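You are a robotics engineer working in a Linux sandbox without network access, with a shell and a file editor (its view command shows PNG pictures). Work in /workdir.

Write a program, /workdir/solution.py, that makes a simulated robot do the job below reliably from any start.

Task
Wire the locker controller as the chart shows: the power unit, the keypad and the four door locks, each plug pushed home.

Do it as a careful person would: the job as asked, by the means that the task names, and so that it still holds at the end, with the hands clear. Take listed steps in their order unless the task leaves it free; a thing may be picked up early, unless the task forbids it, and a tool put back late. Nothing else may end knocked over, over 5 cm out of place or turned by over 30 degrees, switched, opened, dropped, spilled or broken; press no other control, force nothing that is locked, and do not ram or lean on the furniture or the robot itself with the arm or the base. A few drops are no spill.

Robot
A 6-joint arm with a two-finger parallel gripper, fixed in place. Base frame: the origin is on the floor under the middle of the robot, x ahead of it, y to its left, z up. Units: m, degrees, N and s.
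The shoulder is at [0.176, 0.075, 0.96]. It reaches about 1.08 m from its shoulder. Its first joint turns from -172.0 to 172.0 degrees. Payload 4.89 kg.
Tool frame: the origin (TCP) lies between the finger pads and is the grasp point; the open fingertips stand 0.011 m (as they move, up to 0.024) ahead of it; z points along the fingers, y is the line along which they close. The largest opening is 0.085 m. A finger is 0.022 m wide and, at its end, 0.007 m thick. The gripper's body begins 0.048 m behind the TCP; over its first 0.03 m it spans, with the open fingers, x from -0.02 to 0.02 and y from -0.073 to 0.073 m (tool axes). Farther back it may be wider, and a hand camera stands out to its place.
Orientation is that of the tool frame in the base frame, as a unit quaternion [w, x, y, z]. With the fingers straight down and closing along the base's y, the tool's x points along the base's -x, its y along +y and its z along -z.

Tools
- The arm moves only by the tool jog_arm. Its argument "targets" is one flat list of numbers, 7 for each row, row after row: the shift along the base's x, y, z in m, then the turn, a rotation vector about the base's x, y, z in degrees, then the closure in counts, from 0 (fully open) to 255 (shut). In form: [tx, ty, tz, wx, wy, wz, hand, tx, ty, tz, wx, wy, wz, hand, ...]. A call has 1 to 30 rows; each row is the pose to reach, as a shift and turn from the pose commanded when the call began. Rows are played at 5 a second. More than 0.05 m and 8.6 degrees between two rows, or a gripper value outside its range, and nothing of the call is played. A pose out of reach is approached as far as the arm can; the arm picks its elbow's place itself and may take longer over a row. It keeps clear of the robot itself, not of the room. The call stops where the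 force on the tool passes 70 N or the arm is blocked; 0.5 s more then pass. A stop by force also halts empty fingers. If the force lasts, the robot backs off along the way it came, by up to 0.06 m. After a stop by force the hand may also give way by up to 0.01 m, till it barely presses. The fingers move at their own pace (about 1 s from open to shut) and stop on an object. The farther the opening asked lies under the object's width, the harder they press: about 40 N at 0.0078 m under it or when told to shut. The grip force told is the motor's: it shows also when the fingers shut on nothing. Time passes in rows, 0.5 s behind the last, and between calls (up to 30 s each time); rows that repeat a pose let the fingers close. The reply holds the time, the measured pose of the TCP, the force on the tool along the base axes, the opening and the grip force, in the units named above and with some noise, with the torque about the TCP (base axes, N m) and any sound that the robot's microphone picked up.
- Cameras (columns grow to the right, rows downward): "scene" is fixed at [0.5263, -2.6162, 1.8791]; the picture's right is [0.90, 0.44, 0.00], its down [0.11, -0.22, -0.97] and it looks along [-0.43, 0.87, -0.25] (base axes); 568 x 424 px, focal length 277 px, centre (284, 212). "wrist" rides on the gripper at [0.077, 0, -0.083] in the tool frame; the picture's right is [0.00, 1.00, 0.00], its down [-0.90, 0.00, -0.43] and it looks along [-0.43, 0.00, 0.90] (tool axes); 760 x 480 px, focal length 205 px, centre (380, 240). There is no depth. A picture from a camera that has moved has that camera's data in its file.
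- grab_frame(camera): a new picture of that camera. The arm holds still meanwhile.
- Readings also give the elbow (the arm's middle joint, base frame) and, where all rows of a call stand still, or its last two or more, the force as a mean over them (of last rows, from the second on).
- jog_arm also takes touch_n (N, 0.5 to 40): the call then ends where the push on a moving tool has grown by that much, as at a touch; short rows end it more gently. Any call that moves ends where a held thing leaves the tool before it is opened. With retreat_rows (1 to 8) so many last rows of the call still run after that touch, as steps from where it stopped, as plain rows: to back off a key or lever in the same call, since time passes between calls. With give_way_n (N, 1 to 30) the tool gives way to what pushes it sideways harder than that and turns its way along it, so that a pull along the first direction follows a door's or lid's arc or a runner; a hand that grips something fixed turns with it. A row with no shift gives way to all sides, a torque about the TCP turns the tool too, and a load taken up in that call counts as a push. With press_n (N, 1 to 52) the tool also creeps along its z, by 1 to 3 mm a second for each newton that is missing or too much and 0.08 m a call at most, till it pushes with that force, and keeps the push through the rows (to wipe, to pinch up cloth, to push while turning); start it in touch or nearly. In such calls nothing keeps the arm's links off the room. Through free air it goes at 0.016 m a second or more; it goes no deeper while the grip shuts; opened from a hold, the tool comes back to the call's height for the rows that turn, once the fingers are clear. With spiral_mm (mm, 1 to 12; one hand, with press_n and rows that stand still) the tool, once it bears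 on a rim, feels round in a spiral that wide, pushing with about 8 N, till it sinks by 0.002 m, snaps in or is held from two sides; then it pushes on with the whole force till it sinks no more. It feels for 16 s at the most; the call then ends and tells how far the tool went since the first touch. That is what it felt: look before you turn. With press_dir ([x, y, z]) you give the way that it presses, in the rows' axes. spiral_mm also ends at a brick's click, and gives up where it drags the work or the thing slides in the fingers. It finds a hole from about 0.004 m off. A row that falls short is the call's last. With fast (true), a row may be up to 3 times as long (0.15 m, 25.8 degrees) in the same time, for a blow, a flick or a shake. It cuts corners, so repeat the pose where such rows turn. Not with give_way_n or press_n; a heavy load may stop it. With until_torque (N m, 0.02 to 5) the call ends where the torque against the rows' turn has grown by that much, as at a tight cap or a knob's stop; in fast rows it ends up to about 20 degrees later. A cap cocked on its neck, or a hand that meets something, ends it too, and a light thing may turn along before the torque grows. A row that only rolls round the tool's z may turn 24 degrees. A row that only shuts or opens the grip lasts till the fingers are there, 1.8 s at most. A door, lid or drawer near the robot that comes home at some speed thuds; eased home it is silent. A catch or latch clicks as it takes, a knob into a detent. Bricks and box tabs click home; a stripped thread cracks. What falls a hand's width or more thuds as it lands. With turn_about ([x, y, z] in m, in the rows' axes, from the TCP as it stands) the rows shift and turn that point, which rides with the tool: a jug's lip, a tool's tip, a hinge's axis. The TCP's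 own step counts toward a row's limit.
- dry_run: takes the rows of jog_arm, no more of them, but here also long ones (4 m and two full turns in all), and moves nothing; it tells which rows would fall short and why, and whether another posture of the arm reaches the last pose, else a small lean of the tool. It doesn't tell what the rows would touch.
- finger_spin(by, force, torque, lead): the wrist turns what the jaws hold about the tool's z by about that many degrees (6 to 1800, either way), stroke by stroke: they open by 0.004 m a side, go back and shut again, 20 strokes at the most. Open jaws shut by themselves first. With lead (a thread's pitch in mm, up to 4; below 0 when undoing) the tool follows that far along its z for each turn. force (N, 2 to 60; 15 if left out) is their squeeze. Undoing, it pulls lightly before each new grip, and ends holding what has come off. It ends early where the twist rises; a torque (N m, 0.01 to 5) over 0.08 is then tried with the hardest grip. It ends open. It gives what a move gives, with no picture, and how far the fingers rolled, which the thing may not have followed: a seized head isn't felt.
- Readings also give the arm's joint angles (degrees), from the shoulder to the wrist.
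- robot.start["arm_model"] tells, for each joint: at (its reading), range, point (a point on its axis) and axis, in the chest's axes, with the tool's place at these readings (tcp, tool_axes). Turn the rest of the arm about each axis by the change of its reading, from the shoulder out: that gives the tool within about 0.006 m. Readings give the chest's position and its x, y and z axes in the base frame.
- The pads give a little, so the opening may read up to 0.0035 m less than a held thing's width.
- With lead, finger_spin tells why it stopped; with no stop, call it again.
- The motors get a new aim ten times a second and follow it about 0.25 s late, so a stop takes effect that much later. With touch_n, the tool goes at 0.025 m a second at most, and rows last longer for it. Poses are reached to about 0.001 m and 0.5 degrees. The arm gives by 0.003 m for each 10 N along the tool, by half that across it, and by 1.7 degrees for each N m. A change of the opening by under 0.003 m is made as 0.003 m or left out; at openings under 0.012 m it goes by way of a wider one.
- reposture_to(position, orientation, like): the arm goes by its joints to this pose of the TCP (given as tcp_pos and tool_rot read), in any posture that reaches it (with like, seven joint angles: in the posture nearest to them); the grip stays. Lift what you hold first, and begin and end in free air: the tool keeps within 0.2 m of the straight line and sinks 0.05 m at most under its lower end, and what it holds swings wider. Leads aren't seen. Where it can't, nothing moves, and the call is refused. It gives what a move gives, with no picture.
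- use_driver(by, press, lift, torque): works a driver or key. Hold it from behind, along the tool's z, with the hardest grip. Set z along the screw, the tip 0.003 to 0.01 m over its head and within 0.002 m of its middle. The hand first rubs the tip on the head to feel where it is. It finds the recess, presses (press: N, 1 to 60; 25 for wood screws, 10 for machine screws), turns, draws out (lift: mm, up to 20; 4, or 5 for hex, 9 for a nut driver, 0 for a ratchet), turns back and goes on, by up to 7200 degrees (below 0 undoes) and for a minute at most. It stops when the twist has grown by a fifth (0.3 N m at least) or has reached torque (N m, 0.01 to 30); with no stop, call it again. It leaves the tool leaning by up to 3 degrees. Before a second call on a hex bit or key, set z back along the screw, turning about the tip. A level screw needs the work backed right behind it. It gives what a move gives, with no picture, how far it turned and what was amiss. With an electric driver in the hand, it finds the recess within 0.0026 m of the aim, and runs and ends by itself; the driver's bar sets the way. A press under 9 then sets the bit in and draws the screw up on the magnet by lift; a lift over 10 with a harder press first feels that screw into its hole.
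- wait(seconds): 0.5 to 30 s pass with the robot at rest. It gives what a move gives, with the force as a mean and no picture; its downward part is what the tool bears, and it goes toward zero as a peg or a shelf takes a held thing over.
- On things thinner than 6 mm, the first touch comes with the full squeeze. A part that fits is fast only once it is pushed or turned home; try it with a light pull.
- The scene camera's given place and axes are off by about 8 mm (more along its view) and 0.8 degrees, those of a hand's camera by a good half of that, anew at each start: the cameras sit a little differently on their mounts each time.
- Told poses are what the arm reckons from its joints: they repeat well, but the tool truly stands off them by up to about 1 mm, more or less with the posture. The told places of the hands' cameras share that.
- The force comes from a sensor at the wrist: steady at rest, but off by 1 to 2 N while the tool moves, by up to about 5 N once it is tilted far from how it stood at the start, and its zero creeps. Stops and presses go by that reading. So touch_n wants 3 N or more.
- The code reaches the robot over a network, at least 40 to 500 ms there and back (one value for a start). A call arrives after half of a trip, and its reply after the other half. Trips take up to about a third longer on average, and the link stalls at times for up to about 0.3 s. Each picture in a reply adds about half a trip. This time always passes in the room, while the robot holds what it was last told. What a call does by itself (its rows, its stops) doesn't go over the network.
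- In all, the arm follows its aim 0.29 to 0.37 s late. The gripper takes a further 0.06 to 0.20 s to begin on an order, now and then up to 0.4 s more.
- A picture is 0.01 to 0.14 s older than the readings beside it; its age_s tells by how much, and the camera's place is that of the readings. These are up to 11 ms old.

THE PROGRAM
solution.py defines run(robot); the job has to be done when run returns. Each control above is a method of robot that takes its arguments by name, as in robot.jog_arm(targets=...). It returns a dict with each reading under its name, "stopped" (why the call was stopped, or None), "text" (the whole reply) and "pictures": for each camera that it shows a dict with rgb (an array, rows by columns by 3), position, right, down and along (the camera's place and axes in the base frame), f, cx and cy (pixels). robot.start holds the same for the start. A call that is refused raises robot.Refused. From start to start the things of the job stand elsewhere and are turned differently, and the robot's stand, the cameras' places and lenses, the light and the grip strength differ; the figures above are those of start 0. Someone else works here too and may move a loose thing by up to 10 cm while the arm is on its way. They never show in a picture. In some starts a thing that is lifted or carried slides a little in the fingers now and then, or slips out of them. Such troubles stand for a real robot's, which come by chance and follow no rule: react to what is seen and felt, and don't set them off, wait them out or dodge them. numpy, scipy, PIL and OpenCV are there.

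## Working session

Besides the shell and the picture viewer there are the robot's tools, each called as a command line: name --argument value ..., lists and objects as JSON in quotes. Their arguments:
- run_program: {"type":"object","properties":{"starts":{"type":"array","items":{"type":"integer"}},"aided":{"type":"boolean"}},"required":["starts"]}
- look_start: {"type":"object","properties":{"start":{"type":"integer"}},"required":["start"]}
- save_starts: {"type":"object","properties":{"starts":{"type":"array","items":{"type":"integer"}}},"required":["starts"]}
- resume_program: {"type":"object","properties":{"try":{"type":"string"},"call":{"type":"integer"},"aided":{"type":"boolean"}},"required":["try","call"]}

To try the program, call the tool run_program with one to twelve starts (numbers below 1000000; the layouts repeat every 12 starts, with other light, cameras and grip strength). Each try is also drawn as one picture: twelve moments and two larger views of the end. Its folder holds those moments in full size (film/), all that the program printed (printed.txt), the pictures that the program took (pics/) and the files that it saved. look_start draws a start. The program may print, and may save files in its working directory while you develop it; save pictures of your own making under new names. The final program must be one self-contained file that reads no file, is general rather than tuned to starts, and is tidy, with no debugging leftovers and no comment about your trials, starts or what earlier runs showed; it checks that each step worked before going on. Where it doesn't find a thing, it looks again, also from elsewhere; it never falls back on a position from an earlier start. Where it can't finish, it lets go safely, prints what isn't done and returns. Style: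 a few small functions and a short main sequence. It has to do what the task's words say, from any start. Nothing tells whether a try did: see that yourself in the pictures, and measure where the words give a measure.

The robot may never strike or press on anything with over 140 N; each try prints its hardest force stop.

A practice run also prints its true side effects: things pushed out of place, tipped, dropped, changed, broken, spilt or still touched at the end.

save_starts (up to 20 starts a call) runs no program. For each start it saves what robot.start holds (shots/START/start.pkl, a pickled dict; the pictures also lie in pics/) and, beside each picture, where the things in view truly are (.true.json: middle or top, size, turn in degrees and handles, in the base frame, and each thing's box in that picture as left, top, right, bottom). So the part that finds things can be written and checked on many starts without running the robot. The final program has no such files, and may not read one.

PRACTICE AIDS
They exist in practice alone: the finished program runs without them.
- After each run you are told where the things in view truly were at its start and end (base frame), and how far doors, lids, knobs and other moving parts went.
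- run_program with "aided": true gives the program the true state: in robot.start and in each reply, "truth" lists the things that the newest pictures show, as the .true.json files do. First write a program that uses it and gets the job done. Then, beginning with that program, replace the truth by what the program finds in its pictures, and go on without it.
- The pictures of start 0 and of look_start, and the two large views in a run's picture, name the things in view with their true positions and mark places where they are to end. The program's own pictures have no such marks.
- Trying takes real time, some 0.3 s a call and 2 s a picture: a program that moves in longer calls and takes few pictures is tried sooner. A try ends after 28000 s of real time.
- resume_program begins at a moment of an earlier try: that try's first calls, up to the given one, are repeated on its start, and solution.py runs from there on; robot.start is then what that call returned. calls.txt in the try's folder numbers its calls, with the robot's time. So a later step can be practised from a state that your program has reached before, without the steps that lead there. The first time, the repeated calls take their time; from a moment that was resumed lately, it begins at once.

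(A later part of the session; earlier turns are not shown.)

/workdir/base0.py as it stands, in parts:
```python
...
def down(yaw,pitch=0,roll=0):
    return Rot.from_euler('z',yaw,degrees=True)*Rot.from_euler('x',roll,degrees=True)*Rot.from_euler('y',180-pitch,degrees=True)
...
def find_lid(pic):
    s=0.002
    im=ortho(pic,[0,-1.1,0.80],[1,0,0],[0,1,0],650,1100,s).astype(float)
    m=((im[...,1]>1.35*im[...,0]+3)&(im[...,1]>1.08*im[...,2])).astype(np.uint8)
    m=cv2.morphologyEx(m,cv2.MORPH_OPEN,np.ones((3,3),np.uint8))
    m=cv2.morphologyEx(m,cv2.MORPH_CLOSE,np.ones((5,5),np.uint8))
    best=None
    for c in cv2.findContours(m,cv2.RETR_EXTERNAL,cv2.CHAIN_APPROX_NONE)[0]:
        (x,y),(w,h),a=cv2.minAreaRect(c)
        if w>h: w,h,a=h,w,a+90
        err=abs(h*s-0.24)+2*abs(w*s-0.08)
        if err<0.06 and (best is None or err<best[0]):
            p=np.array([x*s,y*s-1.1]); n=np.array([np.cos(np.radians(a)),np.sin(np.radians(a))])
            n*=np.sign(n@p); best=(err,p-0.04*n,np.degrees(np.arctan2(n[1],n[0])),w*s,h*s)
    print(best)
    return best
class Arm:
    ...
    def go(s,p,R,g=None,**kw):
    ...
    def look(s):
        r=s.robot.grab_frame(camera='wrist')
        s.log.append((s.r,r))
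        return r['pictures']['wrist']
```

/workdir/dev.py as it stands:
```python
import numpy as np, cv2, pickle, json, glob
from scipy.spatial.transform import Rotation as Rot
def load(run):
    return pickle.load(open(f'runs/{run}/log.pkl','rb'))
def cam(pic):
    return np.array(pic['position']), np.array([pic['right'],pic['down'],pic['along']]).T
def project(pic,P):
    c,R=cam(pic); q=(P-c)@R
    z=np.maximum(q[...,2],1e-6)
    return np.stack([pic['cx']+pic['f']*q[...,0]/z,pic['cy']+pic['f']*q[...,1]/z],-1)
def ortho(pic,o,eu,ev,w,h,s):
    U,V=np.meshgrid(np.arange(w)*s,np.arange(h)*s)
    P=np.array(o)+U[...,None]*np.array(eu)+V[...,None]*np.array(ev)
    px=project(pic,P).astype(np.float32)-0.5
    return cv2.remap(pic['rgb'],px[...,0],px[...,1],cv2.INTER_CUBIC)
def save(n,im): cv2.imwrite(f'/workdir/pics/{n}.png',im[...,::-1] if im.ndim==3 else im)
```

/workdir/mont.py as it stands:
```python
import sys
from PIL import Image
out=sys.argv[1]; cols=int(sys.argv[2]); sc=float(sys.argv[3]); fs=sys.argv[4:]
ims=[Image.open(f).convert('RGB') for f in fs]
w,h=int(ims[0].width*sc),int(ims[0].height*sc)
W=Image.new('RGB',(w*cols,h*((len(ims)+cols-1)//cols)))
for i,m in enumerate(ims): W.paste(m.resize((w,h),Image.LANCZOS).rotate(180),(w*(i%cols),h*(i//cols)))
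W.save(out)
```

```bash
cd /workdir; head -60 runs/008_start0/printed.txt; python3 mont.py pics/m.png 3 0.8 $(ls runs/008_start0/pics/*_wrist.png | tail -n +2 | sed -n '1p;2p;4p;10p;11p;12p')
```

```text
0.0325
0.016 39.9 [0.4, 0.8, 1.1]
offset 3 0
   -13.0 [  3.1 -13.    0.1] [ 0.5  0.2 -0.1] 0.016 []
   -11.5 [  2.7 -11.7   0.2] [-0.1 -0.4 -0.1] 0.016 []
   -10.0 [  3.2 -10.8   0.3] [-1.4 -3.   0.2] 0.016 []
   -8.5 [  3.1 -10.7   0.3] [-0.7 -6.5  0.6] 0.016 []
   -7.0 [  3.1 -10.7   0.4] [-1.8 -9.8  1.1] 0.016 []
   -5.5 [  3.1 -10.6   0.5] [ -2.1 -16.    1.9] 0.016 []
offset 2 0
   -13.0 [  2.  -13.    0.4] [0.2 0.5 0.6] 0.016 []
   -11.5 [  2.6 -11.1   0.1] [-0.5  0.2 -0.1] 0.016 []
   -10.0 [  2.5 -10.7   0.2] [ 0.6 -2.8  0. ] 0.016 []
   -8.5 [  2.4 -10.6   0.3] [-0.4 -6.7  0.1] 0.016 []
   -7.0 [  2.5 -10.5   0.5] [ -2.7 -12.9   1.4] 0.016 []
offset 0 3
   -13.0 [  0.4 -12.9   2.9] [-0.1 -0.3 -0.3] 0.016 []
   -11.5 [  0.1 -10.8   3. ] [ 0.1 -1.   0.1] 0.016 []
   -10.0 [ 0.2 -9.8  2.9] [ 0.3 -0.7  0.3] 0.016 []
   -8.5 [ 0.3 -8.2  1.3] [-0.2 -2.6 -4. ] 0.016 []
   -7.0 [ 0.1 -7.5  1.5] [-0.2 -4.  -4.8] 0.016 []
   -5.5 [ 0.1 -7.1  1.5] [ 0.5 -6.  -4.5] 0.016 []
offset 0 -2
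   -13.0 [  0.1 -12.3  -2.4] [-0.4  0.1  0.1] 0.016 []
   -11.5 [ -0.1 -10.9  -2.3] [-0.1  0.5  0.2] 0.016 []
   -10.0 [  0.2 -10.1  -1.6] [-0.7 -2.4  0.6] 0.016 []
   -8.5 [ 0.1 -9.2 -0.9] [-0.1 -5.   2.1] 0.016 []
   -7.0 [ 0.5 -7.1  0.2] [-1.1 -5.2  3.8] 0.016 []
   -5.5 [ 0.5 -6.6  0.3] [-1.1 -7.   4.1] 0.016 []
offset 1 1
   -13.0 [  1.6 -12.2   1.1] [-0.1 -0.4 -0.1] 0.016 []
   -11.5 [  0.9 -11.1   0.9] [ 0.1 -0.1 -0.3] 0.016 []
   -10.0 [ 0.8 -8.6  0.4] [-0.6 -1.7 -1.9] 0.016 []
   -8.5 [ 0.8 -8.3  0.5] [-1.5 -2.9 -2.6] 0.016 []
   -7.0 [ 0.4 -7.6  0.7] [-3.3 -6.2 -1.8] 0.016 []
   -5.5 [ 0.5 -6.4  0.7] [-3.8 -8.5 -1.3] 0.016 []
offset 0 0
   -13.0 [  0.1 -12.    0.4] [-0.8  0.1  0.5] 0.016 []
   -11.5 [-0.1 -9.9  0.2] [ 0.4 -0.1  0.5] 0.016 []
   -10.0 [ 0.1 -9.3  0.3] [ 0.2 -0.5  0.5] 0.016 []
   -8.5 [ 0.1 -7.9  0.3] [ 0.2 -3.7  0.5] 0.016 []
   -7.0 [ 0.2 -7.3  0.3] [-0.1 -4.9  0.5] 0.016 []
   -5.5 [ 0.2 -6.4  0.3] [-0.8 -7.1  1.6] 0.016 []
   -4.0 [ 0.4 -4.1  0.4] [-0.6 -5.5  0.7] 0.016 []
   -2.5 [ 0.5 -3.6  0.5] [-1.4 -8.5  1.3] 0.016 []
   -1.0 [ 0.4 -3.   0.6] [ -1.  -11.6   1.4] 0.016 []
   0.5 [ 0.5 -2.3  0.7] [ -1.8 -14.5   1.6] 0.016 []
   2.0 [ 0.4 -1.6  0.6] [ -3.5 -17.3   3.5] 0.016 []
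   3.5 [ 0.4 -1.5  0.7] [ -3.7 -19.6   4.1] 0.016 []
   5.0 [0.4 2.7 0.4] [ -1.7 -13.3   2.8] 0.016 2, 0.9602]
chest axes: [[1.0, 0.0, 0.0003], [0.0, 1.0, 0.0002], [-0.0003, -0.0002, 1.0]]
heard: snap
   6.5 [0.5 2.8 0.5] [ -1.6 -15.9   1.3] 0.016 []
clock: 102.0
tcp_pos: [0.7789, 0.171, 0.793]
tool_rot: [0.116, -0.38, 0.917, 0.048]
contact_force: [-12.2, -10.0, 2.1]
mean force: [-12.18, -10.07, 2.17]
torque: [-0.11, 0.2, 0.1]
opening: 0.016
```

View /workdir/pics/m.png

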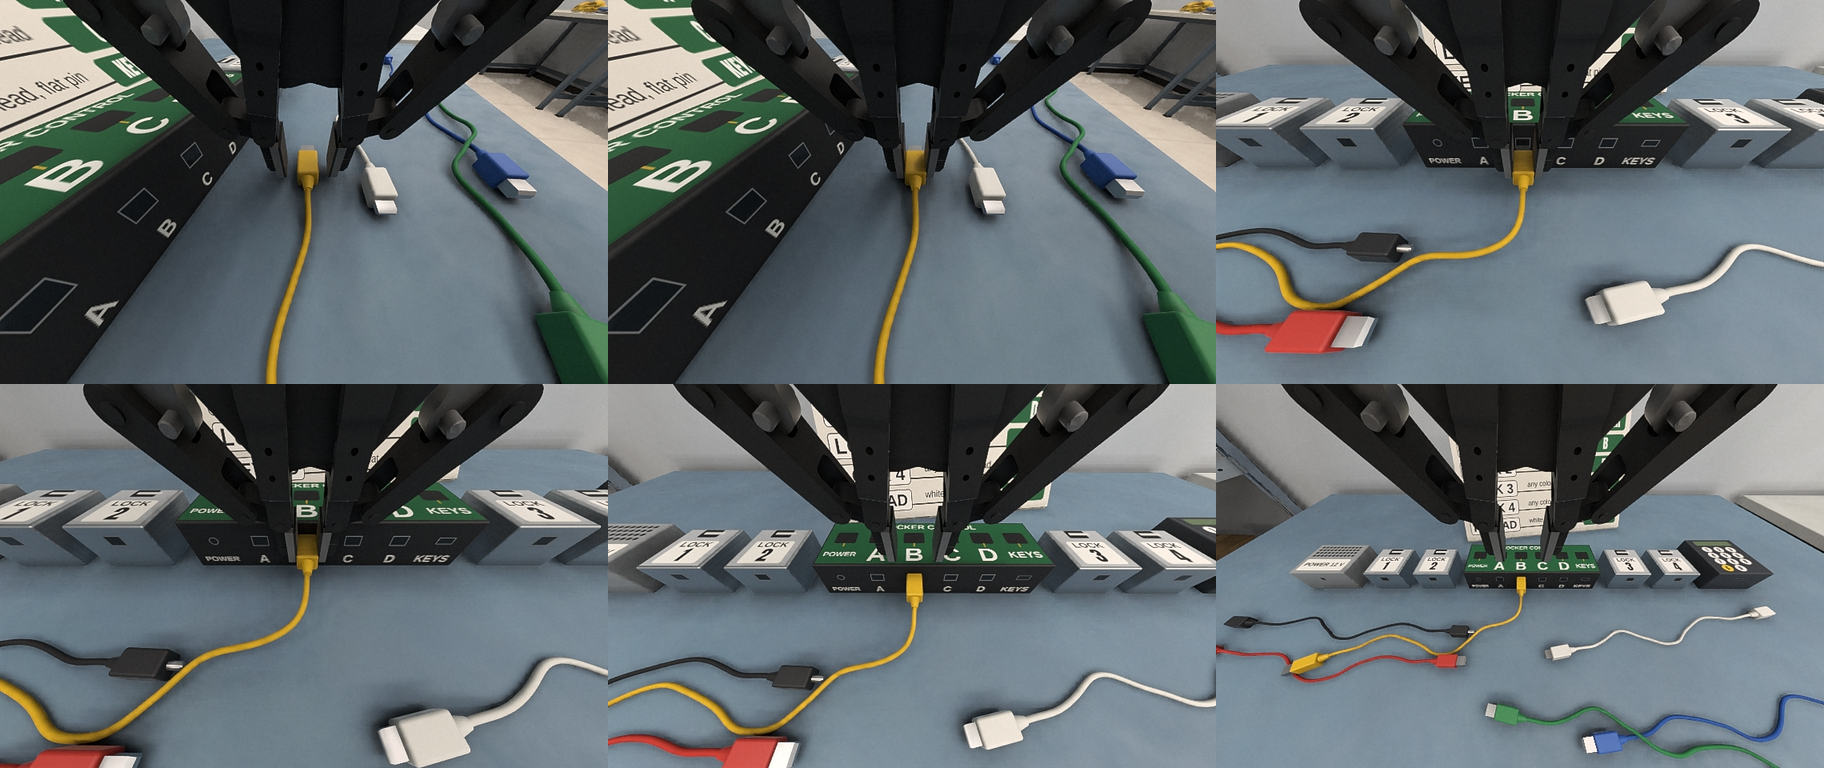

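```bash
cd /workdir; cp base0.py solution.py; sed -i 's/0.80\],\[1,0,0\]/0.79],[1,0,0]/; s/    print(best)//' solution.py; cat >> solution.py <<'EOF'

def run(robot):
    a=Arm(robot)
    a.go([0.55,0,1.15],down(0,20),255)
    _,o,yaw,_,_=find_lid(a.look())
    def B(u,v,z):
        return np.r_[o,0]+Rot.from_euler('z',yaw,degrees=True).apply([v,-u,z])
    a.go(B(0,-0.05,1.0),down(yaw,20))
    _,o,yaw,_,_=find_lid(a.look())
    for u,v,z,dy,pitch in [(0,0.03,0.90,0,0),(0.02,0.03,0.90,50,0),(-0.02,0.03,0.90,-50,0),(-0.1,-0.0,0.90,0,30),(0.10,-0.0,0.90,0,30),(0.0,-0.0,0.88,0,50),
         (0.10,0.10,1.02,0,55),(0.26,-0.03,0.86,0,45),(0.24,-0.08,0.93,0,10),(0,-0.08,0.93,0,10),(-0.24,-0.08,0.93,0,10),(-0.26,-0.03,0.86,0,45)]:
        a.go(B(u,v,z),down(yaw+dy,pitch))
        a.look()
    if robot.start['pictures']['scene']['position'][2]<1.4:
        a.go([0.5,0,1.1],down(45,0)); a.go([0.40,-0.2,1.15],down(-30,0)); a.log.append((a.r,robot.grab_frame(camera='scene')))
        a.go([0.40,-0.2,1.15],down(60,0)); a.log.append((a.r,robot.grab_frame(camera='scene')))
    pickle.dump(a.log,open('log.pkl','wb'))
EOF
```

```text
(no output)
```

run_program --starts '[0,1,2,3,4,5,6,7,8,9,10,11]' --aided true

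```text
start 0: the program ran to its end; ended at 41 s after 28 calls; force stops 0; side effects: none; picture: runs/009_start0/film.png
truly, at the start (base frame, m): black lead middle [0.532, 0.328, 0.743]; black plug middle [0.406, 0.464, 0.747], turned 43.0 degrees; black plug middle [0.657, 0.19, 0.747], turned -137.0 degrees; white lead middle [0.9, -0.049, 0.743]; red lead middle [0.49, 0.295, 0.743]; red plug middle [0.368, 0.438, 0.747], turned 43.0 degrees; red plug middle [0.624, 0.164, 0.747], turned -137.0 degrees; yellow lead middle [0.639, 0.191, 0.743]; yellow plug middle [0.483, 0.295, 0.747], turned 56.0 degrees; green lead middle [0.755, -0.088, 0.745]; green plug middle [0.641, 0.061, 0.747], turned 34.0 degrees; green plug middle [0.852, -0.249, 0.747], turned -146.0 degrees; blue lead middle [0.85, -0.154, 0.743]
truly, at the end (base frame, m): black lead middle [0.532, 0.328, 0.743]; black plug middle [0.406, 0.464, 0.747], turned 43.0 degrees; black plug middle [0.657, 0.19, 0.747], turned -137.0 degrees; yellow lead middle [0.639, 0.191, 0.743]; wiring chart middle [1.027, 0.341, 0.873], turned -36.0 degrees

start 1: the program ran to its end; ended at 34 s after 28 calls; force stops 0; side effects: none; picture: runs/009_start1/film.png
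truly, at the start (base frame, m): black lead middle [0.568, 0.297, 0.743]; black plug middle [0.422, 0.412, 0.747], turned 51.0 degrees; black plug middle [0.712, 0.18, 0.747], turned -129.0 degrees; white lead middle [0.89, -0.011, 0.743]; white plug middle [0.787, 0.143, 0.747], turned 33.0 degrees; white plug middle [0.991, -0.167, 0.747], turned -147.0 degrees; red lead middle [0.484, 0.278, 0.743]; red plug middle [0.361, 0.421, 0.747], turned 41.0 degrees; red plug middle [0.605, 0.135, 0.747], turned -139.0 degrees; yellow lead middle [0.491, 0.154, 0.743]; yellow plug middle [0.361, 0.289, 0.747], turned 44.0 degrees; yellow plug middle [0.62, 0.018, 0.747], turned -136.0 degrees; green lead middle [0.876, -0.078, 0.743]; green plug middle [0.979, -0.235, 0.747], turned -146.0 degrees; blue lead middle [0.903, -0.168, 0.743]; blue plug middle [0.799, -0.012, 0.747], turned 38.0 degrees
truly, at the end (base frame, m): black lead middle [0.568, 0.297, 0.743]; black plug middle [0.712, 0.18, 0.747], turned -129.0 degrees; white plug middle [0.787, 0.143, 0.747], turned 33.0 degrees; wiring chart middle [1.024, 0.304, 0.873], turned -43.0 degrees

start 2: the program ran to its end; ended at 40 s after 28 calls; force stops 0; side effects: none; picture: runs/009_start2/film.png
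truly, at the start (base frame, m): black lead middle [0.645, 0.34, 0.743]; black plug middle [0.52, 0.477, 0.747], turned 42.0 degrees; black plug middle [0.768, 0.201, 0.747], turned -138.0 degrees; white lead middle [0.925, -0.021, 0.743]; white plug middle [0.783, 0.098, 0.747], turned 50.0 degrees; white plug middle [1.066, -0.141, 0.747], turned -130.0 degrees; red lead middle [0.513, 0.277, 0.743]; red plug middle [0.377, 0.407, 0.747], turned 46.0 degrees; red plug middle [0.647, 0.147, 0.747], turned -134.0 degrees; yellow lead middle [0.422, 0.33, 0.743]; yellow plug middle [0.301, 0.474, 0.747], turned 43.0 degrees; yellow plug middle [0.558, 0.2, 0.747], turned -137.0 degrees; green lead middle [0.814, 0.013, 0.743]; green plug middle [0.704, 0.166, 0.747], turned 40.0 degrees; blue plug middle [0.746, 0.021, 0.747], turned 46.0 degrees
truly, at the end (base frame, m): black lead middle [0.645, 0.34, 0.743]; black plug middle [0.52, 0.477, 0.747], turned 42.0 degrees; white lead middle [0.925, -0.021, 0.743]

start 3: the program ran to its end; ended at 47 s after 33 calls; force stops 0; side effects: none; picture: runs/009_start3/film.png
truly, at the start (base frame, m): black lead middle [0.607, 0.348, 0.743]; black plug middle [0.498, 0.497, 0.747], turned 36.0 degrees; black plug middle [0.715, 0.196, 0.747], turned -144.0 degrees; white lead middle [0.858, 0.116, 0.743]; white plug middle [0.728, 0.248, 0.747], turned 44.0 degrees; white plug middle [0.986, -0.018, 0.747], turned -136.0 degrees; red lead middle [0.536, 0.273, 0.743]; red plug middle [0.426, 0.425, 0.747], turned 35.0 degrees; red plug middle [0.643, 0.119, 0.747], turned -145.0 degrees; yellow lead middle [0.465, 0.325, 0.743]; yellow plug middle [0.373, 0.488, 0.747], turned 31.0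 degrees; yellow plug middle [0.566, 0.167, 0.747], turned -149.0 degrees; green lead middle [0.908, -0.033, 0.743]; green plug middle [0.799, 0.12, 0.747], turned 35.0 degrees; green plug middle [1.016, -0.186, 0.747], turned -145.0 degrees; blue lead middle [0.883, -0.107, 0.743]
truly, at the end (base frame, m): black lead middle [0.607, 0.348, 0.743]; black plug middle [0.498, 0.497, 0.747], turned 36.0 degrees; black plug middle [0.715, 0.196, 0.747], turned -144.0 degrees; white lead middle [0.858, 0.116, 0.743]; white plug middle [0.728, 0.248, 0.747], turned 44.0 degrees; white plug middle [0.986, -0.018, 0.747], turned -136.0 degrees; red lead middle [0.536, 0.273, 0.743]; red plug middle [0.426, 0.425, 0.747], turned 35.0 degrees; red plug middle [0.643, 0.119, 0.747], turned -145.0 degrees; yellow lead middle [0.465, 0.325, 0.743]; yellow plug middle [0.373, 0.488, 0.747], turned 31.0 degrees; yellow plug middle [0.566, 0.167, 0.747], turned -149.0 degrees; green lead middle [0.908, -0.033, 0.743]; green plug middle [0.799, 0.12, 0.747], turned 35.0 degrees; green plug middle [1.016, -0.186, 0.747], turned -145.0 degrees; blue lead middle [0.883, -0.107, 0.743]

start 4: the program ran to its end; ended at 40 s after 28 calls; force stops 0; side effects: none; picture: runs/009_start4/film.png
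truly, at the start (base frame, m): black lead middle [0.603, 0.325, 0.743]; black plug middle [0.467, 0.452, 0.747], turned 47.0 degrees; black plug middle [0.737, 0.197, 0.747], turned -133.0 degrees; white lead middle [0.917, -0.001, 0.743]; white plug middle [0.781, 0.126, 0.747], turned 46.0 degrees; white plug middle [1.051, -0.13, 0.747], turned -134.0 degrees; red lead middle [0.561, 0.221, 0.743]; red plug middle [0.399, 0.317, 0.747], turned 59.0 degrees; red plug middle [0.72, 0.123, 0.747], turned -121.0 degrees; yellow lead middle [0.406, 0.292, 0.743]; yellow plug middle [0.302, 0.448, 0.747], turned 35.0 degrees; yellow plug middle [0.519, 0.142, 0.747], turned -145.0 degrees; green lead middle [0.806, 0.059, 0.743]; green plug middle [0.663, 0.18, 0.747], turned 50.0 degrees; green plug middle [0.949, -0.062, 0.747], turned -128.0 degrees; blue lead middle [0.883, -0.155, 0.743]
truly, at the end (base frame, m): black lead middle [0.603, 0.325, 0.743]; black plug middle [0.467, 0.452, 0.747], turned 47.0 degrees; black plug middle [0.737, 0.197, 0.747], turned -133.0 degrees; wiring chart middle [0.851, 0.439, 0.873], turned -44.0 degrees

start 5: the program ran to its end; ended at 39 s after 28 calls; force stops 0; side effects: none; picture: runs/009_start5/film.png
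truly, at the start (base frame, m): black lead middle [0.577, 0.275, 0.743]; black plug middle [0.434, 0.392, 0.747], turned 50.0 degrees; black plug middle [0.72, 0.155, 0.747], turned -130.0 degrees; white lead middle [0.784, 0.062, 0.743]; white plug middle [0.63, 0.16, 0.747], turned 62.0 degrees; white plug middle [0.934, -0.045, 0.747], turned -125.0 degrees; red lead middle [0.418, 0.283, 0.743]; red plug middle [0.555, 0.156, 0.747], turned -133.0 degrees; yellow lead middle [0.393, 0.217, 0.743]; yellow plug middle [0.517, 0.077, 0.747], turned -138.0 degrees; green lead middle [0.857, -0.027, 0.743]; green plug middle [0.7, 0.067, 0.747], turned 65.0 degrees; green plug middle [1.012, -0.128, 0.747], turned -122.0 degrees; blue lead middle [0.663, -0.018, 0.743]; blue plug middle [0.539, 0.123, 0.747], turned 41.0 degrees; blue plug middle [0.786, -0.159, 0.747], turned -139.0 degrees
truly, at the end (base frame, m): black lead middle [0.577, 0.275, 0.743]; wiring chart middle [0.894, 0.445, 0.873], turned -52.0 degrees

start 6: the program crashed; ended at 3 s after 2 calls; force stops 0; side effects: none; picture: runs/009_start6/film.png
truly, at the start (base frame, m): black lead middle [0.554, 0.382, 0.743]; black plug middle [0.402, 0.488, 0.747], turned 55.0 degrees; black plug middle [0.705, 0.274, 0.747], turned -125.0 degrees; white lead middle [0.785, 0.089, 0.743]; white plug middle [0.669, 0.233, 0.747], turned 38.0 degrees; white plug middle [0.899, -0.057, 0.747], turned -142.0 degrees; red lead middle [0.474, 0.288, 0.743]; red plug middle [0.337, 0.416, 0.747], turned 47.0 degrees; red plug middle [0.609, 0.158, 0.747], turned -133.0 degrees; yellow lead middle [0.394, 0.293, 0.743]; yellow plug middle [0.262, 0.427, 0.747], turned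 44.0 degrees; yellow plug middle [0.524, 0.158, 0.747], turned -136.0 degrees; green lead middle [0.77, 0.043, 0.743]; green plug middle [0.651, 0.188, 0.747], turned 39.0 degrees; green plug middle [0.886, -0.104, 0.747], turned -141.0 degrees; blue lead middle [0.866, -0.059, 0.743]
truly, at the end (base frame, m): black lead middle [0.554, 0.382, 0.743]; black plug middle [0.402, 0.488, 0.747], turned 55.0 degrees; black plug middle [0.705, 0.274, 0.747], turned -125.0 degrees; white lead middle [0.785, 0.089, 0.743]; white plug middle [0.669, 0.233, 0.747], turned 38.0 degrees; white plug middle [0.899, -0.057, 0.747], turned -142.0 degrees; red lead middle [0.474, 0.288, 0.743]; red plug middle [0.609, 0.158, 0.747], turned -133.0 degrees; yellow lead middle [0.394, 0.293, 0.743]; yellow plug middle [0.524, 0.158, 0.747], turned -136.0 degrees; green lead middle [0.77, 0.043, 0.743]; green plug middle [0.651, 0.188, 0.747], turned 39.0 degrees; green plug middle [0.886, -0.104, 0.747], turned -141.0 degrees; blue lead middle [0.866, -0.059, 0.743]; blue plug middle [0.707, 0.04, 0.747], turned 58.0 degrees; blue plug middle [1.024, -0.16, 0.747], turned -122.0 degrees
Traceback (most recent call last):
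  File "solution.py", line 55, in run
    _,o,yaw,_,_=find_lid(a.look())
    ^^^^^^^^^^^
TypeError: cannot unpack non-iterable NoneType object

start 7: the program ran to its end; ended at 36 s after 28 calls; force stops 0; side effects: none; picture: runs/009_start7/film.png
truly, at the start (base frame, m): black lead middle [0.544, 0.385, 0.743]; black plug middle [0.66, 0.242, 0.747], turned -143.0 degrees; white lead middle [0.882, 0.095, 0.743]; white plug middle [0.764, 0.237, 0.747], turned 39.0 degrees; white plug middle [0.999, -0.049, 0.747], turned -141.0 degrees; red lead middle [0.532, 0.27, 0.743]; red plug middle [0.68, 0.156, 0.747], turned -127.0 degrees; yellow lead middle [0.466, 0.391, 0.744]; yellow plug middle [0.638, 0.317, 0.748], turned -109.0 degrees; green lead middle [0.868, -0.013, 0.744]; green plug middle [0.74, 0.121, 0.747], turned 43.0 degrees; green plug middle [0.999, -0.143, 0.747], turned -136.0 degrees; blue lead middle [0.908, -0.042, 0.743]; blue plug middle [0.819, 0.121, 0.747], turned 29.0 degrees; blue plug middle [0.995, -0.207, 0.747], turned -152.0 degrees
truly, at the end (base frame, m): black lead middle [0.544, 0.385, 0.743]; black plug middle [0.428, 0.529, 0.747], turned 38.0 degrees; black plug middle [0.66, 0.242, 0.747], turned -143.0 degrees; white plug middle [0.764, 0.237, 0.747], turned 39.0 degrees; yellow lead middle [0.466, 0.391, 0.744]; yellow plug middle [0.638, 0.317, 0.748], turned -109.0 degrees; wiring chart middle [1.015, 0.388, 0.873], turned -47.0 degrees

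start 8: the program ran to its end; ended at 41 s after 28 calls; force stops 0; side effects: none; picture: runs/009_start8/film.png
truly, at the start (base frame, m): black lead middle [0.819, -0.228, 0.743]; black plug middle [0.695, -0.366, 0.747], turned 138.0 degrees; white lead middle [0.411, -0.606, 0.743]; white plug middle [0.568, -0.507, 0.747], turned -58.0 degrees; white plug middle [0.253, -0.702, 0.747], turned 122.0 degrees; red lead middle [0.72, -0.297, 0.743]; red plug middle [0.846, -0.158, 0.747], turned -42.0 degrees; red plug middle [0.592, -0.435, 0.747], turned 138.0 degrees; yellow lead middle [0.734, -0.114, 0.743]; yellow plug middle [0.596, -0.24, 0.747], turned 133.0 degrees; green lead middle [0.39, -0.474, 0.744]; green plug middle [0.477, -0.307, 0.747], turned -25.0 degrees; green plug middle [0.272, -0.617, 0.747], turned 133.0 degrees; blue lead middle [0.373, -0.436, 0.743]; blue plug middle [0.538, -0.347, 0.747], turned -60.0 degrees; blue plug middle [0.211, -0.531, 0.747], turned 120.0 degrees
truly, at the end (base frame, m): black lead middle [0.819, -0.228, 0.743]; black plug middle [0.695, -0.366, 0.747], turned 138.0 degrees; red lead middle [0.72, -0.297, 0.743]; red plug middle [0.846, -0.158, 0.747], turned -42.0 degrees; wiring chart middle [0.779, -0.718, 0.873], turned -147.0 degrees

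start 9: the program ran to its end; ended at 35 s after 28 calls; force stops 0; side effects: none; picture: runs/009_start9/film.png
truly, at the start (base frame, m): black lead middle [0.542, 0.259, 0.744]; black plug middle [0.398, 0.375, 0.747], turned 51.0 degrees; black plug middle [0.684, 0.139, 0.747], turned -129.0 degrees; white lead middle [0.879, -0.041, 0.745]; white plug middle [0.726, 0.072, 0.747], turned 49.0 degrees; red lead middle [0.582, 0.206, 0.743]; red plug middle [0.487, 0.368, 0.747], turned 30.0 degrees; red plug middle [0.674, 0.044, 0.747], turned -150.0 degrees; yellow lead middle [0.444, 0.239, 0.743]; yellow plug middle [0.295, 0.353, 0.747], turned 52.0 degrees; yellow plug middle [0.592, 0.124, 0.747], turned -128.0 degrees; green lead middle [0.886, -0.132, 0.743]; green plug middle [0.802, 0.035, 0.747], turned 26.0 degrees; green plug middle [0.968, -0.301, 0.747], turned -154.0 degrees; blue lead middle [0.771, -0.098, 0.743]; blue plug middle [0.622, 0.015, 0.747], turned 53.0 degrees
truly, at the end (base frame, m): black lead middle [0.542, 0.259, 0.744]; black plug middle [0.684, 0.139, 0.747], turned -129.0 degrees; red lead middle [0.582, 0.206, 0.743]; red plug middle [0.487, 0.368, 0.747], turned 30.0 degrees; wiring chart middle [0.956, 0.356, 0.873], turned -47.0 degrees

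start 10: the program ran to its end; ended at 39 s after 28 calls; force stops 0; side effects: none; picture: runs/009_start10/film.png
truly, at the start (base frame, m): black lead middle [0.549, 0.37, 0.743]; black plug middle [0.42, 0.503, 0.747], turned 44.0 degrees; black plug middle [0.677, 0.235, 0.747], turned -136.0 degrees; red lead middle [0.492, 0.305, 0.743]; red plug middle [0.359, 0.438, 0.747], turned 45.0 degrees; yellow lead middle [0.401, 0.214, 0.743]; yellow plug middle [0.271, 0.35, 0.747], turned 43.0 degrees; yellow plug middle [0.528, 0.077, 0.747], turned -137.0 degrees; green plug middle [0.736, -0.008, 0.747], turned 57.0 degrees
truly, at the end (base frame, m): black lead middle [0.549, 0.37, 0.743]; black plug middle [0.42, 0.503, 0.747], turned 44.0 degrees; black plug middle [0.677, 0.235, 0.747], turned -136.0 degrees; wiring chart middle [0.86, 0.435, 0.873], turned -41.0 degrees

start 11: the program ran to its end; ended at 40 s after 28 calls; force stops 0; side effects: none; picture: runs/009_start11/film.png
truly, at the start (base frame, m): black lead middle [0.602, 0.292, 0.743]; black plug middle [0.466, 0.419, 0.747], turned 47.0 degrees; black plug middle [0.737, 0.165, 0.747], turned -133.0 degrees; white lead middle [0.79, 0.043, 0.743]; white plug middle [0.651, 0.165, 0.747], turned 48.0 degrees; white plug middle [0.928, -0.081, 0.747], turned -132.0 degrees; red lead middle [0.427, 0.344, 0.743]; red plug middle [0.326, 0.503, 0.747], turned 32.0 degrees; red plug middle [0.526, 0.186, 0.747], turned -148.0 degrees; yellow lead middle [0.446, 0.148, 0.743]; yellow plug middle [0.316, 0.283, 0.747], turned 44.0 degrees; yellow plug middle [0.574, 0.011, 0.747], turned -136.0 degrees; green lead middle [0.909, -0.073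, 0.743]; green plug middle [0.754, 0.032, 0.747], turned 57.0 degrees; green plug middle [1.069, -0.171, 0.747], turned -123.0 degrees; blue lead middle [0.808, -0.145, 0.743]
truly, at the end (base frame, m): black lead middle [0.602, 0.292, 0.743]; black plug middle [0.466, 0.419, 0.747], turned 47.0 degrees; wiring chart middle [0.917, 0.376, 0.873], turned -53.0 degrees
```

```bash
cd /workdir; python3 - <<'EOF'
from dev import *
T=[]
for i in range(12):
    L=load(f'009_start{i}'); T.append(L[8][1]['pictures']['wrist']['rgb'][::-1,::-1][170:,120:640])
save('m',np.vstack([np.hstack(T[k:k+4]) for k in (0,4,8)]))
L=load('009_start3'); save('m2',np.hstack([l[1]['pictures']['scene']['rgb'] for l in L[-2:]]))
EOF
```

```text
Traceback (most recent call last):
  File "<stdin>", line 4, in <module>
  File "/workdir/dev.py", line 4, in load
    return pickle.load(open(f'runs/{run}/log.pkl','rb'))
                       ~~~~^^^^^^^^^^^^^^^^^^^^^^^^^^^^
FileNotFoundError: [Errno 2] No such file or directory: 'runs/009_start6/log.pkl'
```

```bash
cd /workdir; python3 - <<'EOF'
from dev import *
T=[]
for i in range(12):
    if i==6: T.append(cv2.imread(sorted(glob.glob('runs/009_start6/pics/*wrist.png'))[-1])[::-1,::-1,::-1][100:410,60:580]); continue
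    L=load(f'009_start{i}'); T.append(L[8][1]['pictures']['wrist']['rgb'][::-1,::-1][170:,120:640])
L=load('009_start3'); 
T+= [cv2.resize(l[1]['pictures']['scene']['rgb'],(520,388))[:310] for l in L[-2:]]+[T[0]*0]*2
save('m',cv2.resize(np.vstack([np.hstack(T[k:k+4]) for k in (0,4,8,12)]),None,fx=0.9,fy=0.9,interpolation=cv2.INTER_AREA))
EOF
```

```text
(no output)
```

View /workdir/pics/m.png

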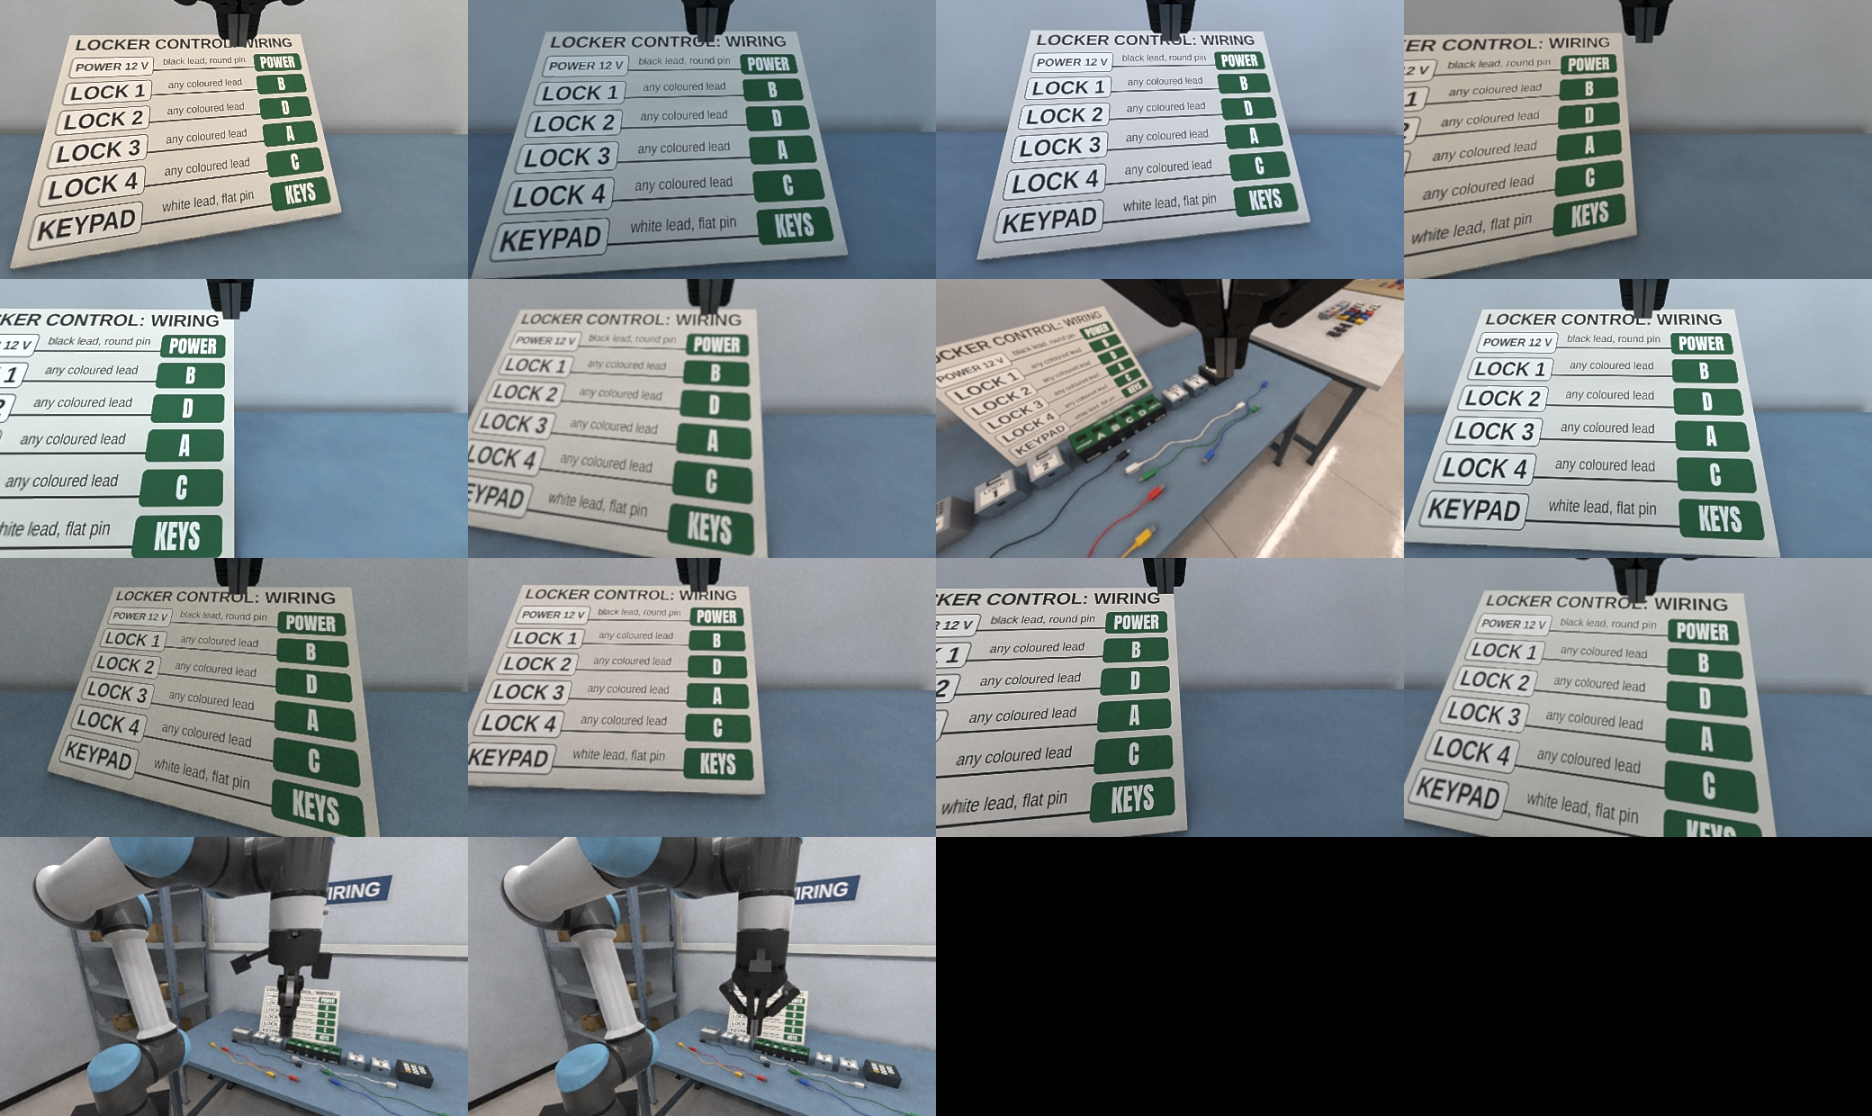

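```bash
cd /workdir; cat > part1.py <<'EOF'
"""Wires the locker controller as its chart shows.

Work is done in the bench frame: the origin is on the bench top under the middle of the
controller's front, x points into the sockets, y to the left, z up. Poses are 4x4 matrices.
A plug's frame sits in the middle of its body, with x toward its pin.
"""
import itertools
from collections import namedtuple

import cv2
import numpy as np
from scipy import ndimage
from scipy.optimize import least_squares, linear_sum_assignment
from scipy.spatial.transform import Rotation

# The equipment, in m. Socket offsets only centre the search for each socket.
SOCKETS = {
    "power unit": (0.39, "round"), "lock 1": (0.275, "square"), "lock 2": (0.185, "square"),
    "POWER": (0.10, "round"), "A": (0.06, "square"), "B": (0.02, "square"),
    "C": (-0.02, "square"), "D": (-0.06, "square"), "KEYS": (-0.10, "flat"),
    "lock 3": (-0.185, "square"), "lock 4": (-0.275, "square"), "keypad": (-0.39, "flat"),
}
MOUTH = {"round": (0.0062, 0.0062), "square": (0.0128, 0.0092), "flat": (0.0132, 0.0057)}
SOCKET_HEIGHT, DEVICE_HEIGHT = 0.032, 0.050
LID = (0.076, 0.246)
BENCH_HEIGHTS = (0.74, 0.70, 0.78, 0.66, 0.82, 0.86, 0.90)


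# ---------------------------------------------------------------- geometry

def pose(position=(0, 0, 0), yaw=0.0, pitch=0.0, roll=0.0):
    matrix = np.eye(4)
    matrix[:3, :3] = Rotation.from_euler("ZYX", [yaw, pitch, roll], degrees=True).as_matrix()
    matrix[:3, 3] = position
    return matrix


def hand(position, yaw=0.0, lean=0.0):
    """Fingers down and leaning forward along yaw, with the camera behind them."""
    return pose(position, yaw, 180 - lean)


def twist(vector):
    """The pose of a shift (m) followed by a rotation vector (rad)."""
    matrix = pose(vector[:3])
    matrix[:3, :3] = Rotation.from_rotvec(vector[3:6]).as_matrix()
    return matrix


def apply(matrix, points):
    return np.asarray(points) @ matrix[:3, :3].T + matrix[:3, 3]


class View(namedtuple("View", "rgb camera f centre")):
    """A picture with its camera's pose."""

    def moved(self, before=np.eye(4), after=np.eye(4)):
        return self._replace(camera=before @ self.camera @ after)

    def project(self, points):
        local = (points - self.camera[:3, 3]) @ self.camera[:3, :3]
        return self.centre + self.f * local[..., :2] / np.maximum(local[..., 2:], 1e-6)

    def rays(self, pixels):
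        local = np.insert((pixels - self.centre) / self.f, 2, 1.0, axis=-1)
        return local / np.linalg.norm(local, axis=-1, keepdims=True) @ self.camera[:3, :3].T

    def sample(self, points, image=None):
        """What the picture shows at a grid of points."""
        pixels = self.project(points).clip(-9, 9999).astype(np.float32)
        image = self.rgb if image is None else image
        return cv2.remap(image.astype(np.float32), pixels[..., 0], pixels[..., 1], cv2.INTER_LINEAR)


def grid(xs, ys, zs):
    """Points of a plane: one of the three arguments is a number."""
    return np.stack(np.meshgrid(xs, ys, zs, indexing="ij"), -1).squeeze()


def view_of(picture):
    camera = pose(picture["position"])
    camera[:3, :3] = Rotation.from_matrix(np.c_[picture["right"], picture["down"], picture["along"]]).as_matrix()
    return View(picture["rgb"], camera, picture["f"], np.array([picture["cx"], picture["cy"]]) - 0.5)


# ---------------------------------------------------------------- devices and chart

def green_mask(rgb):
    red, green, blue = np.moveaxis(cv2.GaussianBlur(rgb.astype(np.float32), (0, 0), 0.8) + 4, -1, 0)
    return ((green ** 2 > 1.7 * red * blue) & (green > 1.15 * red)).astype(np.uint8)


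def find_controller(view, bench_z):
    """The bench frame as the controller's green lid gives it, or None."""
    step = 0.002
    points = grid(np.arange(-0.6, 1.3, step), np.arange(-1.3, 1.3, step), bench_z + DEVICE_HEIGHT)
    mask = cv2.morphologyEx(green_mask(view.sample(points)), cv2.MORPH_CLOSE, np.ones((5, 5)))
    found = []
    for contour in cv2.findContours(mask, cv2.RETR_EXTERNAL, cv2.CHAIN_APPROX_NONE)[0]:
        corners = points[0, 0, :2] + step * cv2.boxPoints(cv2.minAreaRect(contour))[:, ::-1]
        short, long = sorted(np.diff(corners[:3], axis=0), key=np.linalg.norm)
        misfit = 2 * abs(np.linalg.norm(short) - LID[0]) + abs(np.linalg.norm(long) - LID[1])
        if misfit < 0.06:
            middle = corners.mean(0)
            inward = short / np.linalg.norm(short) * np.sign(short @ middle)
            front = middle - inward * (LID[0] / 2 + 0.003)
            found.append((misfit, pose([*front, bench_z], np.degrees(np.arctan2(inward[1], inward[0])))))
    return min(found, key=lambda item: item[0])[1] if found else None


def socket_template(kind, dark_face, step):
    y, z = np.meshgrid(np.arange(-0.011, 0.0111, step), np.arange(-0.008, 0.0081, step), indexing="ij")
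    width, height = MOUTH[kind]
    outside = np.hypot(y, z) - width / 2 if kind == "round" else np.maximum(abs(y) - width / 2, abs(z) - height / 2)
    shade = np.where(outside < 0, 0.0, np.where(outside < 0.001, 1.0, 0.07 if dark_face else 0.85))
    return ndimage.gaussian_filter(shade, 0.0005 / step).astype(np.float32)


def spot_socket(view, name, guess, reach):
    """The pixel of a socket's middle, looked for within reach of guess, or None."""
    step = 0.00025
    ray = guess - view.camera[:3, 3]
    pixel = view.project(guess)
    if np.linalg.norm(ray) > 0.27 or ray[0] < 0.5 * np.linalg.norm(ray) or not (
            40 < pixel[0] < 720 and 25 < pixel[1] < 232 + 0.3 * max(abs(pixel[0] - 380) - 50, 0)):
        return None
    kind = SOCKETS[name][1]
    template = socket_template(kind, name.isupper() or name == "keypad", step)
    ys, zs = (guess[k] + np.arange(-reach - half, reach + half, step) for k, half in ((1, 0.011), (2, 0.008)))
    face = cv2.GaussianBlur(view.sample(grid(guess[0], ys, zs)).mean(-1), (0, 0), 1.0)
    score = cv2.matchTemplate(face, template, cv2.TM_CCOEFF_NORMED)
    peak = np.unravel_index(score.argmax(), score.shape)
    if score[peak] < 0.6 or min(peak) < 2 or min(np.subtract(score.shape, peak)) < 3:
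        return None
    row, column = np.add(ndimage.center_of_mass(np.maximum(score - 0.85 * score[peak], 0)),
                         np.subtract(template.shape, 1) / 2)
    return view.project(np.array([guess[0], ys[0] + row * step, zs[0] + column * step]))


def adjust(views, sockets, mount, reach):
    """Refines the sockets' places together with the way the camera sits on its mount."""
    sightings = []
    for index, view in enumerate(views):
        for number, name in enumerate(SOCKETS):
            pixel = spot_socket(view.moved(after=twist(mount)), name, sockets[number], reach)
            if pixel is not None:
                sightings.append((index, number, *pixel))
    sightings = np.array(sightings).reshape(-1, 4)
    which_view, which_socket = sightings[:, :2].astype(int).T

    def errors(unknowns):
        places = unknowns[6:].reshape(-1, 3)
        pixels = np.array([view.moved(after=twist(unknowns[:6])).project(places) for view in views])
        return np.r_[(pixels[which_view, which_socket] - sightings[:, 2:]).ravel(),
                     20 * unknowns[:6], 2 * (places - sockets).ravel()]

    fit = least_squares(errors, np.r_[mount, sockets.ravel()], loss="soft_l1", f_scale=0.3, x_scale=0.001)
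    misses = np.linalg.norm(fit.fun[:2 * len(sightings)].reshape(-1, 2), axis=1)
    support = np.bincount(which_socket[misses < 1.0], minlength=len(SOCKETS))
    global DBG; DBG=(misses,sightings)
    return fit.x[6:].reshape(-1, 3), fit.x[:6], support


def row_frame(sockets):
    """The bench frame that a row of sockets gives."""
    slope, offset = np.polyfit(sockets[:, 1], sockets[:, 0], 1)
    middle = sockets[[name.isupper() for name in SOCKETS]].mean(0)
    return pose([offset + slope * middle[1], middle[1], sockets[:, 2].mean() - SOCKET_HEIGHT],
                -np.degrees(np.arctan(slope)))


GLYPHS = {"A": ".###. .###. ##.## ##.## ##### ##### ##.##", "B": "####. ##.## ##.## ####. ##.## ##.## #####",
          "C": ".###. ##.## ##.## ##... ##.## ##.## .###.", "D": "####. ##.## ##.## ##.## ##.## ##.## ####."}


def letter_on(view, contour):
    """The white letter on one of the chart's green tags, upright and scaled to 10 x 14."""
    hull = cv2.convexHull(contour)
    corners = cv2.approxPolyN(hull, 4).reshape(4, 2).astype(np.float32)
    offsets = corners - corners.mean(0)
    corners = corners[np.argsort(np.arctan2(offsets[:, 1], offsets[:, 0]))]
    warp = cv2.getPerspectiveTransform(corners, np.float32([[240, 90], [0, 90], [0, 0], [240, 0]]))
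    tag = cv2.warpPerspective(view.rgb[..., 0].astype(np.float32), warp, (240, 90), flags=cv2.INTER_CUBIC)[7:-7, 70:-70]
    rows, columns = np.nonzero(tag > (np.median(tag) + np.percentile(tag, 97)) / 2)
    letter = tag[rows.min():rows.max() + 1, columns.min():columns.max() + 1]
    global DBG2; DBG2.append(cv2.resize(letter,(50,70)))
    return cv2.resize(letter, (10, 14), interpolation=cv2.INTER_AREA)

DBG2=[]
def read_chart(view):
    """The letters beside LOCK 1 to LOCK 4, or None."""
    tags = [c for c in cv2.findContours(green_mask(view.rgb), cv2.RETR_EXTERNAL, cv2.CHAIN_APPROX_NONE)[0]
            if 400 < cv2.contourArea(c) < 12000 and cv2.contourArea(c) > 0.85 * cv2.contourArea(cv2.convexHull(c))]
    tags = sorted(tags, key=lambda c: -c[:, 0, 1].mean())[:6]
    if len(tags) < 6:
        return None
    glyphs = [np.kron([[c == "#" for c in row] for row in rows.split()], np.ones((2, 2))) for rows in GLYPHS.values()]
    glyphs = np.array([ndimage.gaussian_filter(glyph, 1.0, mode="constant").ravel() for glyph in glyphs])
    letters = np.array([letter_on(view, tag).ravel() for tag in tags[1:5]])
    likeness = np.corrcoef(letters - letters.mean(0), glyphs - glyphs.mean(0))[:4, 4:]
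    global DBG; DBG=likeness
    rows, columns = linear_sum_assignment(-likeness)
    return [list(GLYPHS)[k] for k in columns] if likeness[rows, columns].min() > 0.2 else None
EOF
cat > t1.py <<'EOF'
import part1; from part1 import *
from dev import load,save
import glob,json,time
for i in range(12):
    if i==6:
        f=sorted(glob.glob('runs/009_start6/pics/*wrist.png'))[-1]; p=json.load(open(f[:-3]+'json')); p['rgb']=cv2.imread(f)[...,::-1]
        print(find_controller(view_of(p),0.74)[:3,3]); continue
    V=[view_of(l[1]['pictures']['wrist']) for l in load(f'009_start{i}')[:14]]
    B0=find_controller(V[0],0.74); B=find_controller(V[1],0.74)
    views=[V[k].moved(np.linalg.inv(B)) for k in (2,3,4,5,6,7,9,10,11,12,13)]
    S=np.array([[0,y,SOCKET_HEIGHT] for y,_ in SOCKETS.values()]); m=np.zeros(6); t0=time.time()
    for reach in (0.015,0.008,0.003):
        S,m,sup=adjust(views,S,m,reach)
    F=row_frame(S); B2=B@F; miss=part1.DBG[0]
    print(i,np.round(B0[:2,3]-B2[:2,3],3),np.round(B[:2,3]-B2[:2,3],3),np.round(B2[:3,3],4),round(np.degrees(np.arctan2(B2[1,0],B2[0,0])),2),np.round(m*1000,1),sup,np.round(np.percentile(miss,[50,90,100]),2),round(time.time()-t0,1))
    print('    ',np.round(1000*(apply(np.linalg.inv(F),S)-[[0,y,SOCKET_HEIGHT] for y,_ in SOCKETS.values()]),1)[:,1],read_chart(V[8]),np.round(part1.DBG[[0,1,2,3],[1,3,0,2]],2),np.round(part1.DBG[[0,1],[3,1]],2))
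D=part1.DBG2; save('m',np.vstack([np.hstack(D[k::4]) for k in range(4)]).clip(0,255).astype(np.uint8))
EOF
python3 t1.py
```

```text
0 [-0.006 -0.006] [-0.002 -0.005] [0.8057 0.1704 0.7417] 45.25 [ 2.5  3.9 -5.3 -4.2 -3.9  0. ] [1 1 2 3 3 2 2 3 3 2 1 1] [0.09 0.15 0.24] 0.4Traceback (most recent call last):
  File "/workdir/t1.py", line 16, in <module>
    print('    ',np.round(1000*(apply(np.linalg.inv(F),S)-[[0,y,SOCKET_HEIGHT] for y,_ in SOCKETS.values()]),1)[:,1],read_chart(V[8]),np.round(part1.DBG[[0,1,2,3],[1,3,0,2]],2),np.round(part1.DBG[[0,1],[3,1]],2))
                                                                                                                                               ~~~~~~~~~^^^^^^^^^^^^^^^^^^^^^
TypeError: tuple indices must be integers or slices, not tuple
```

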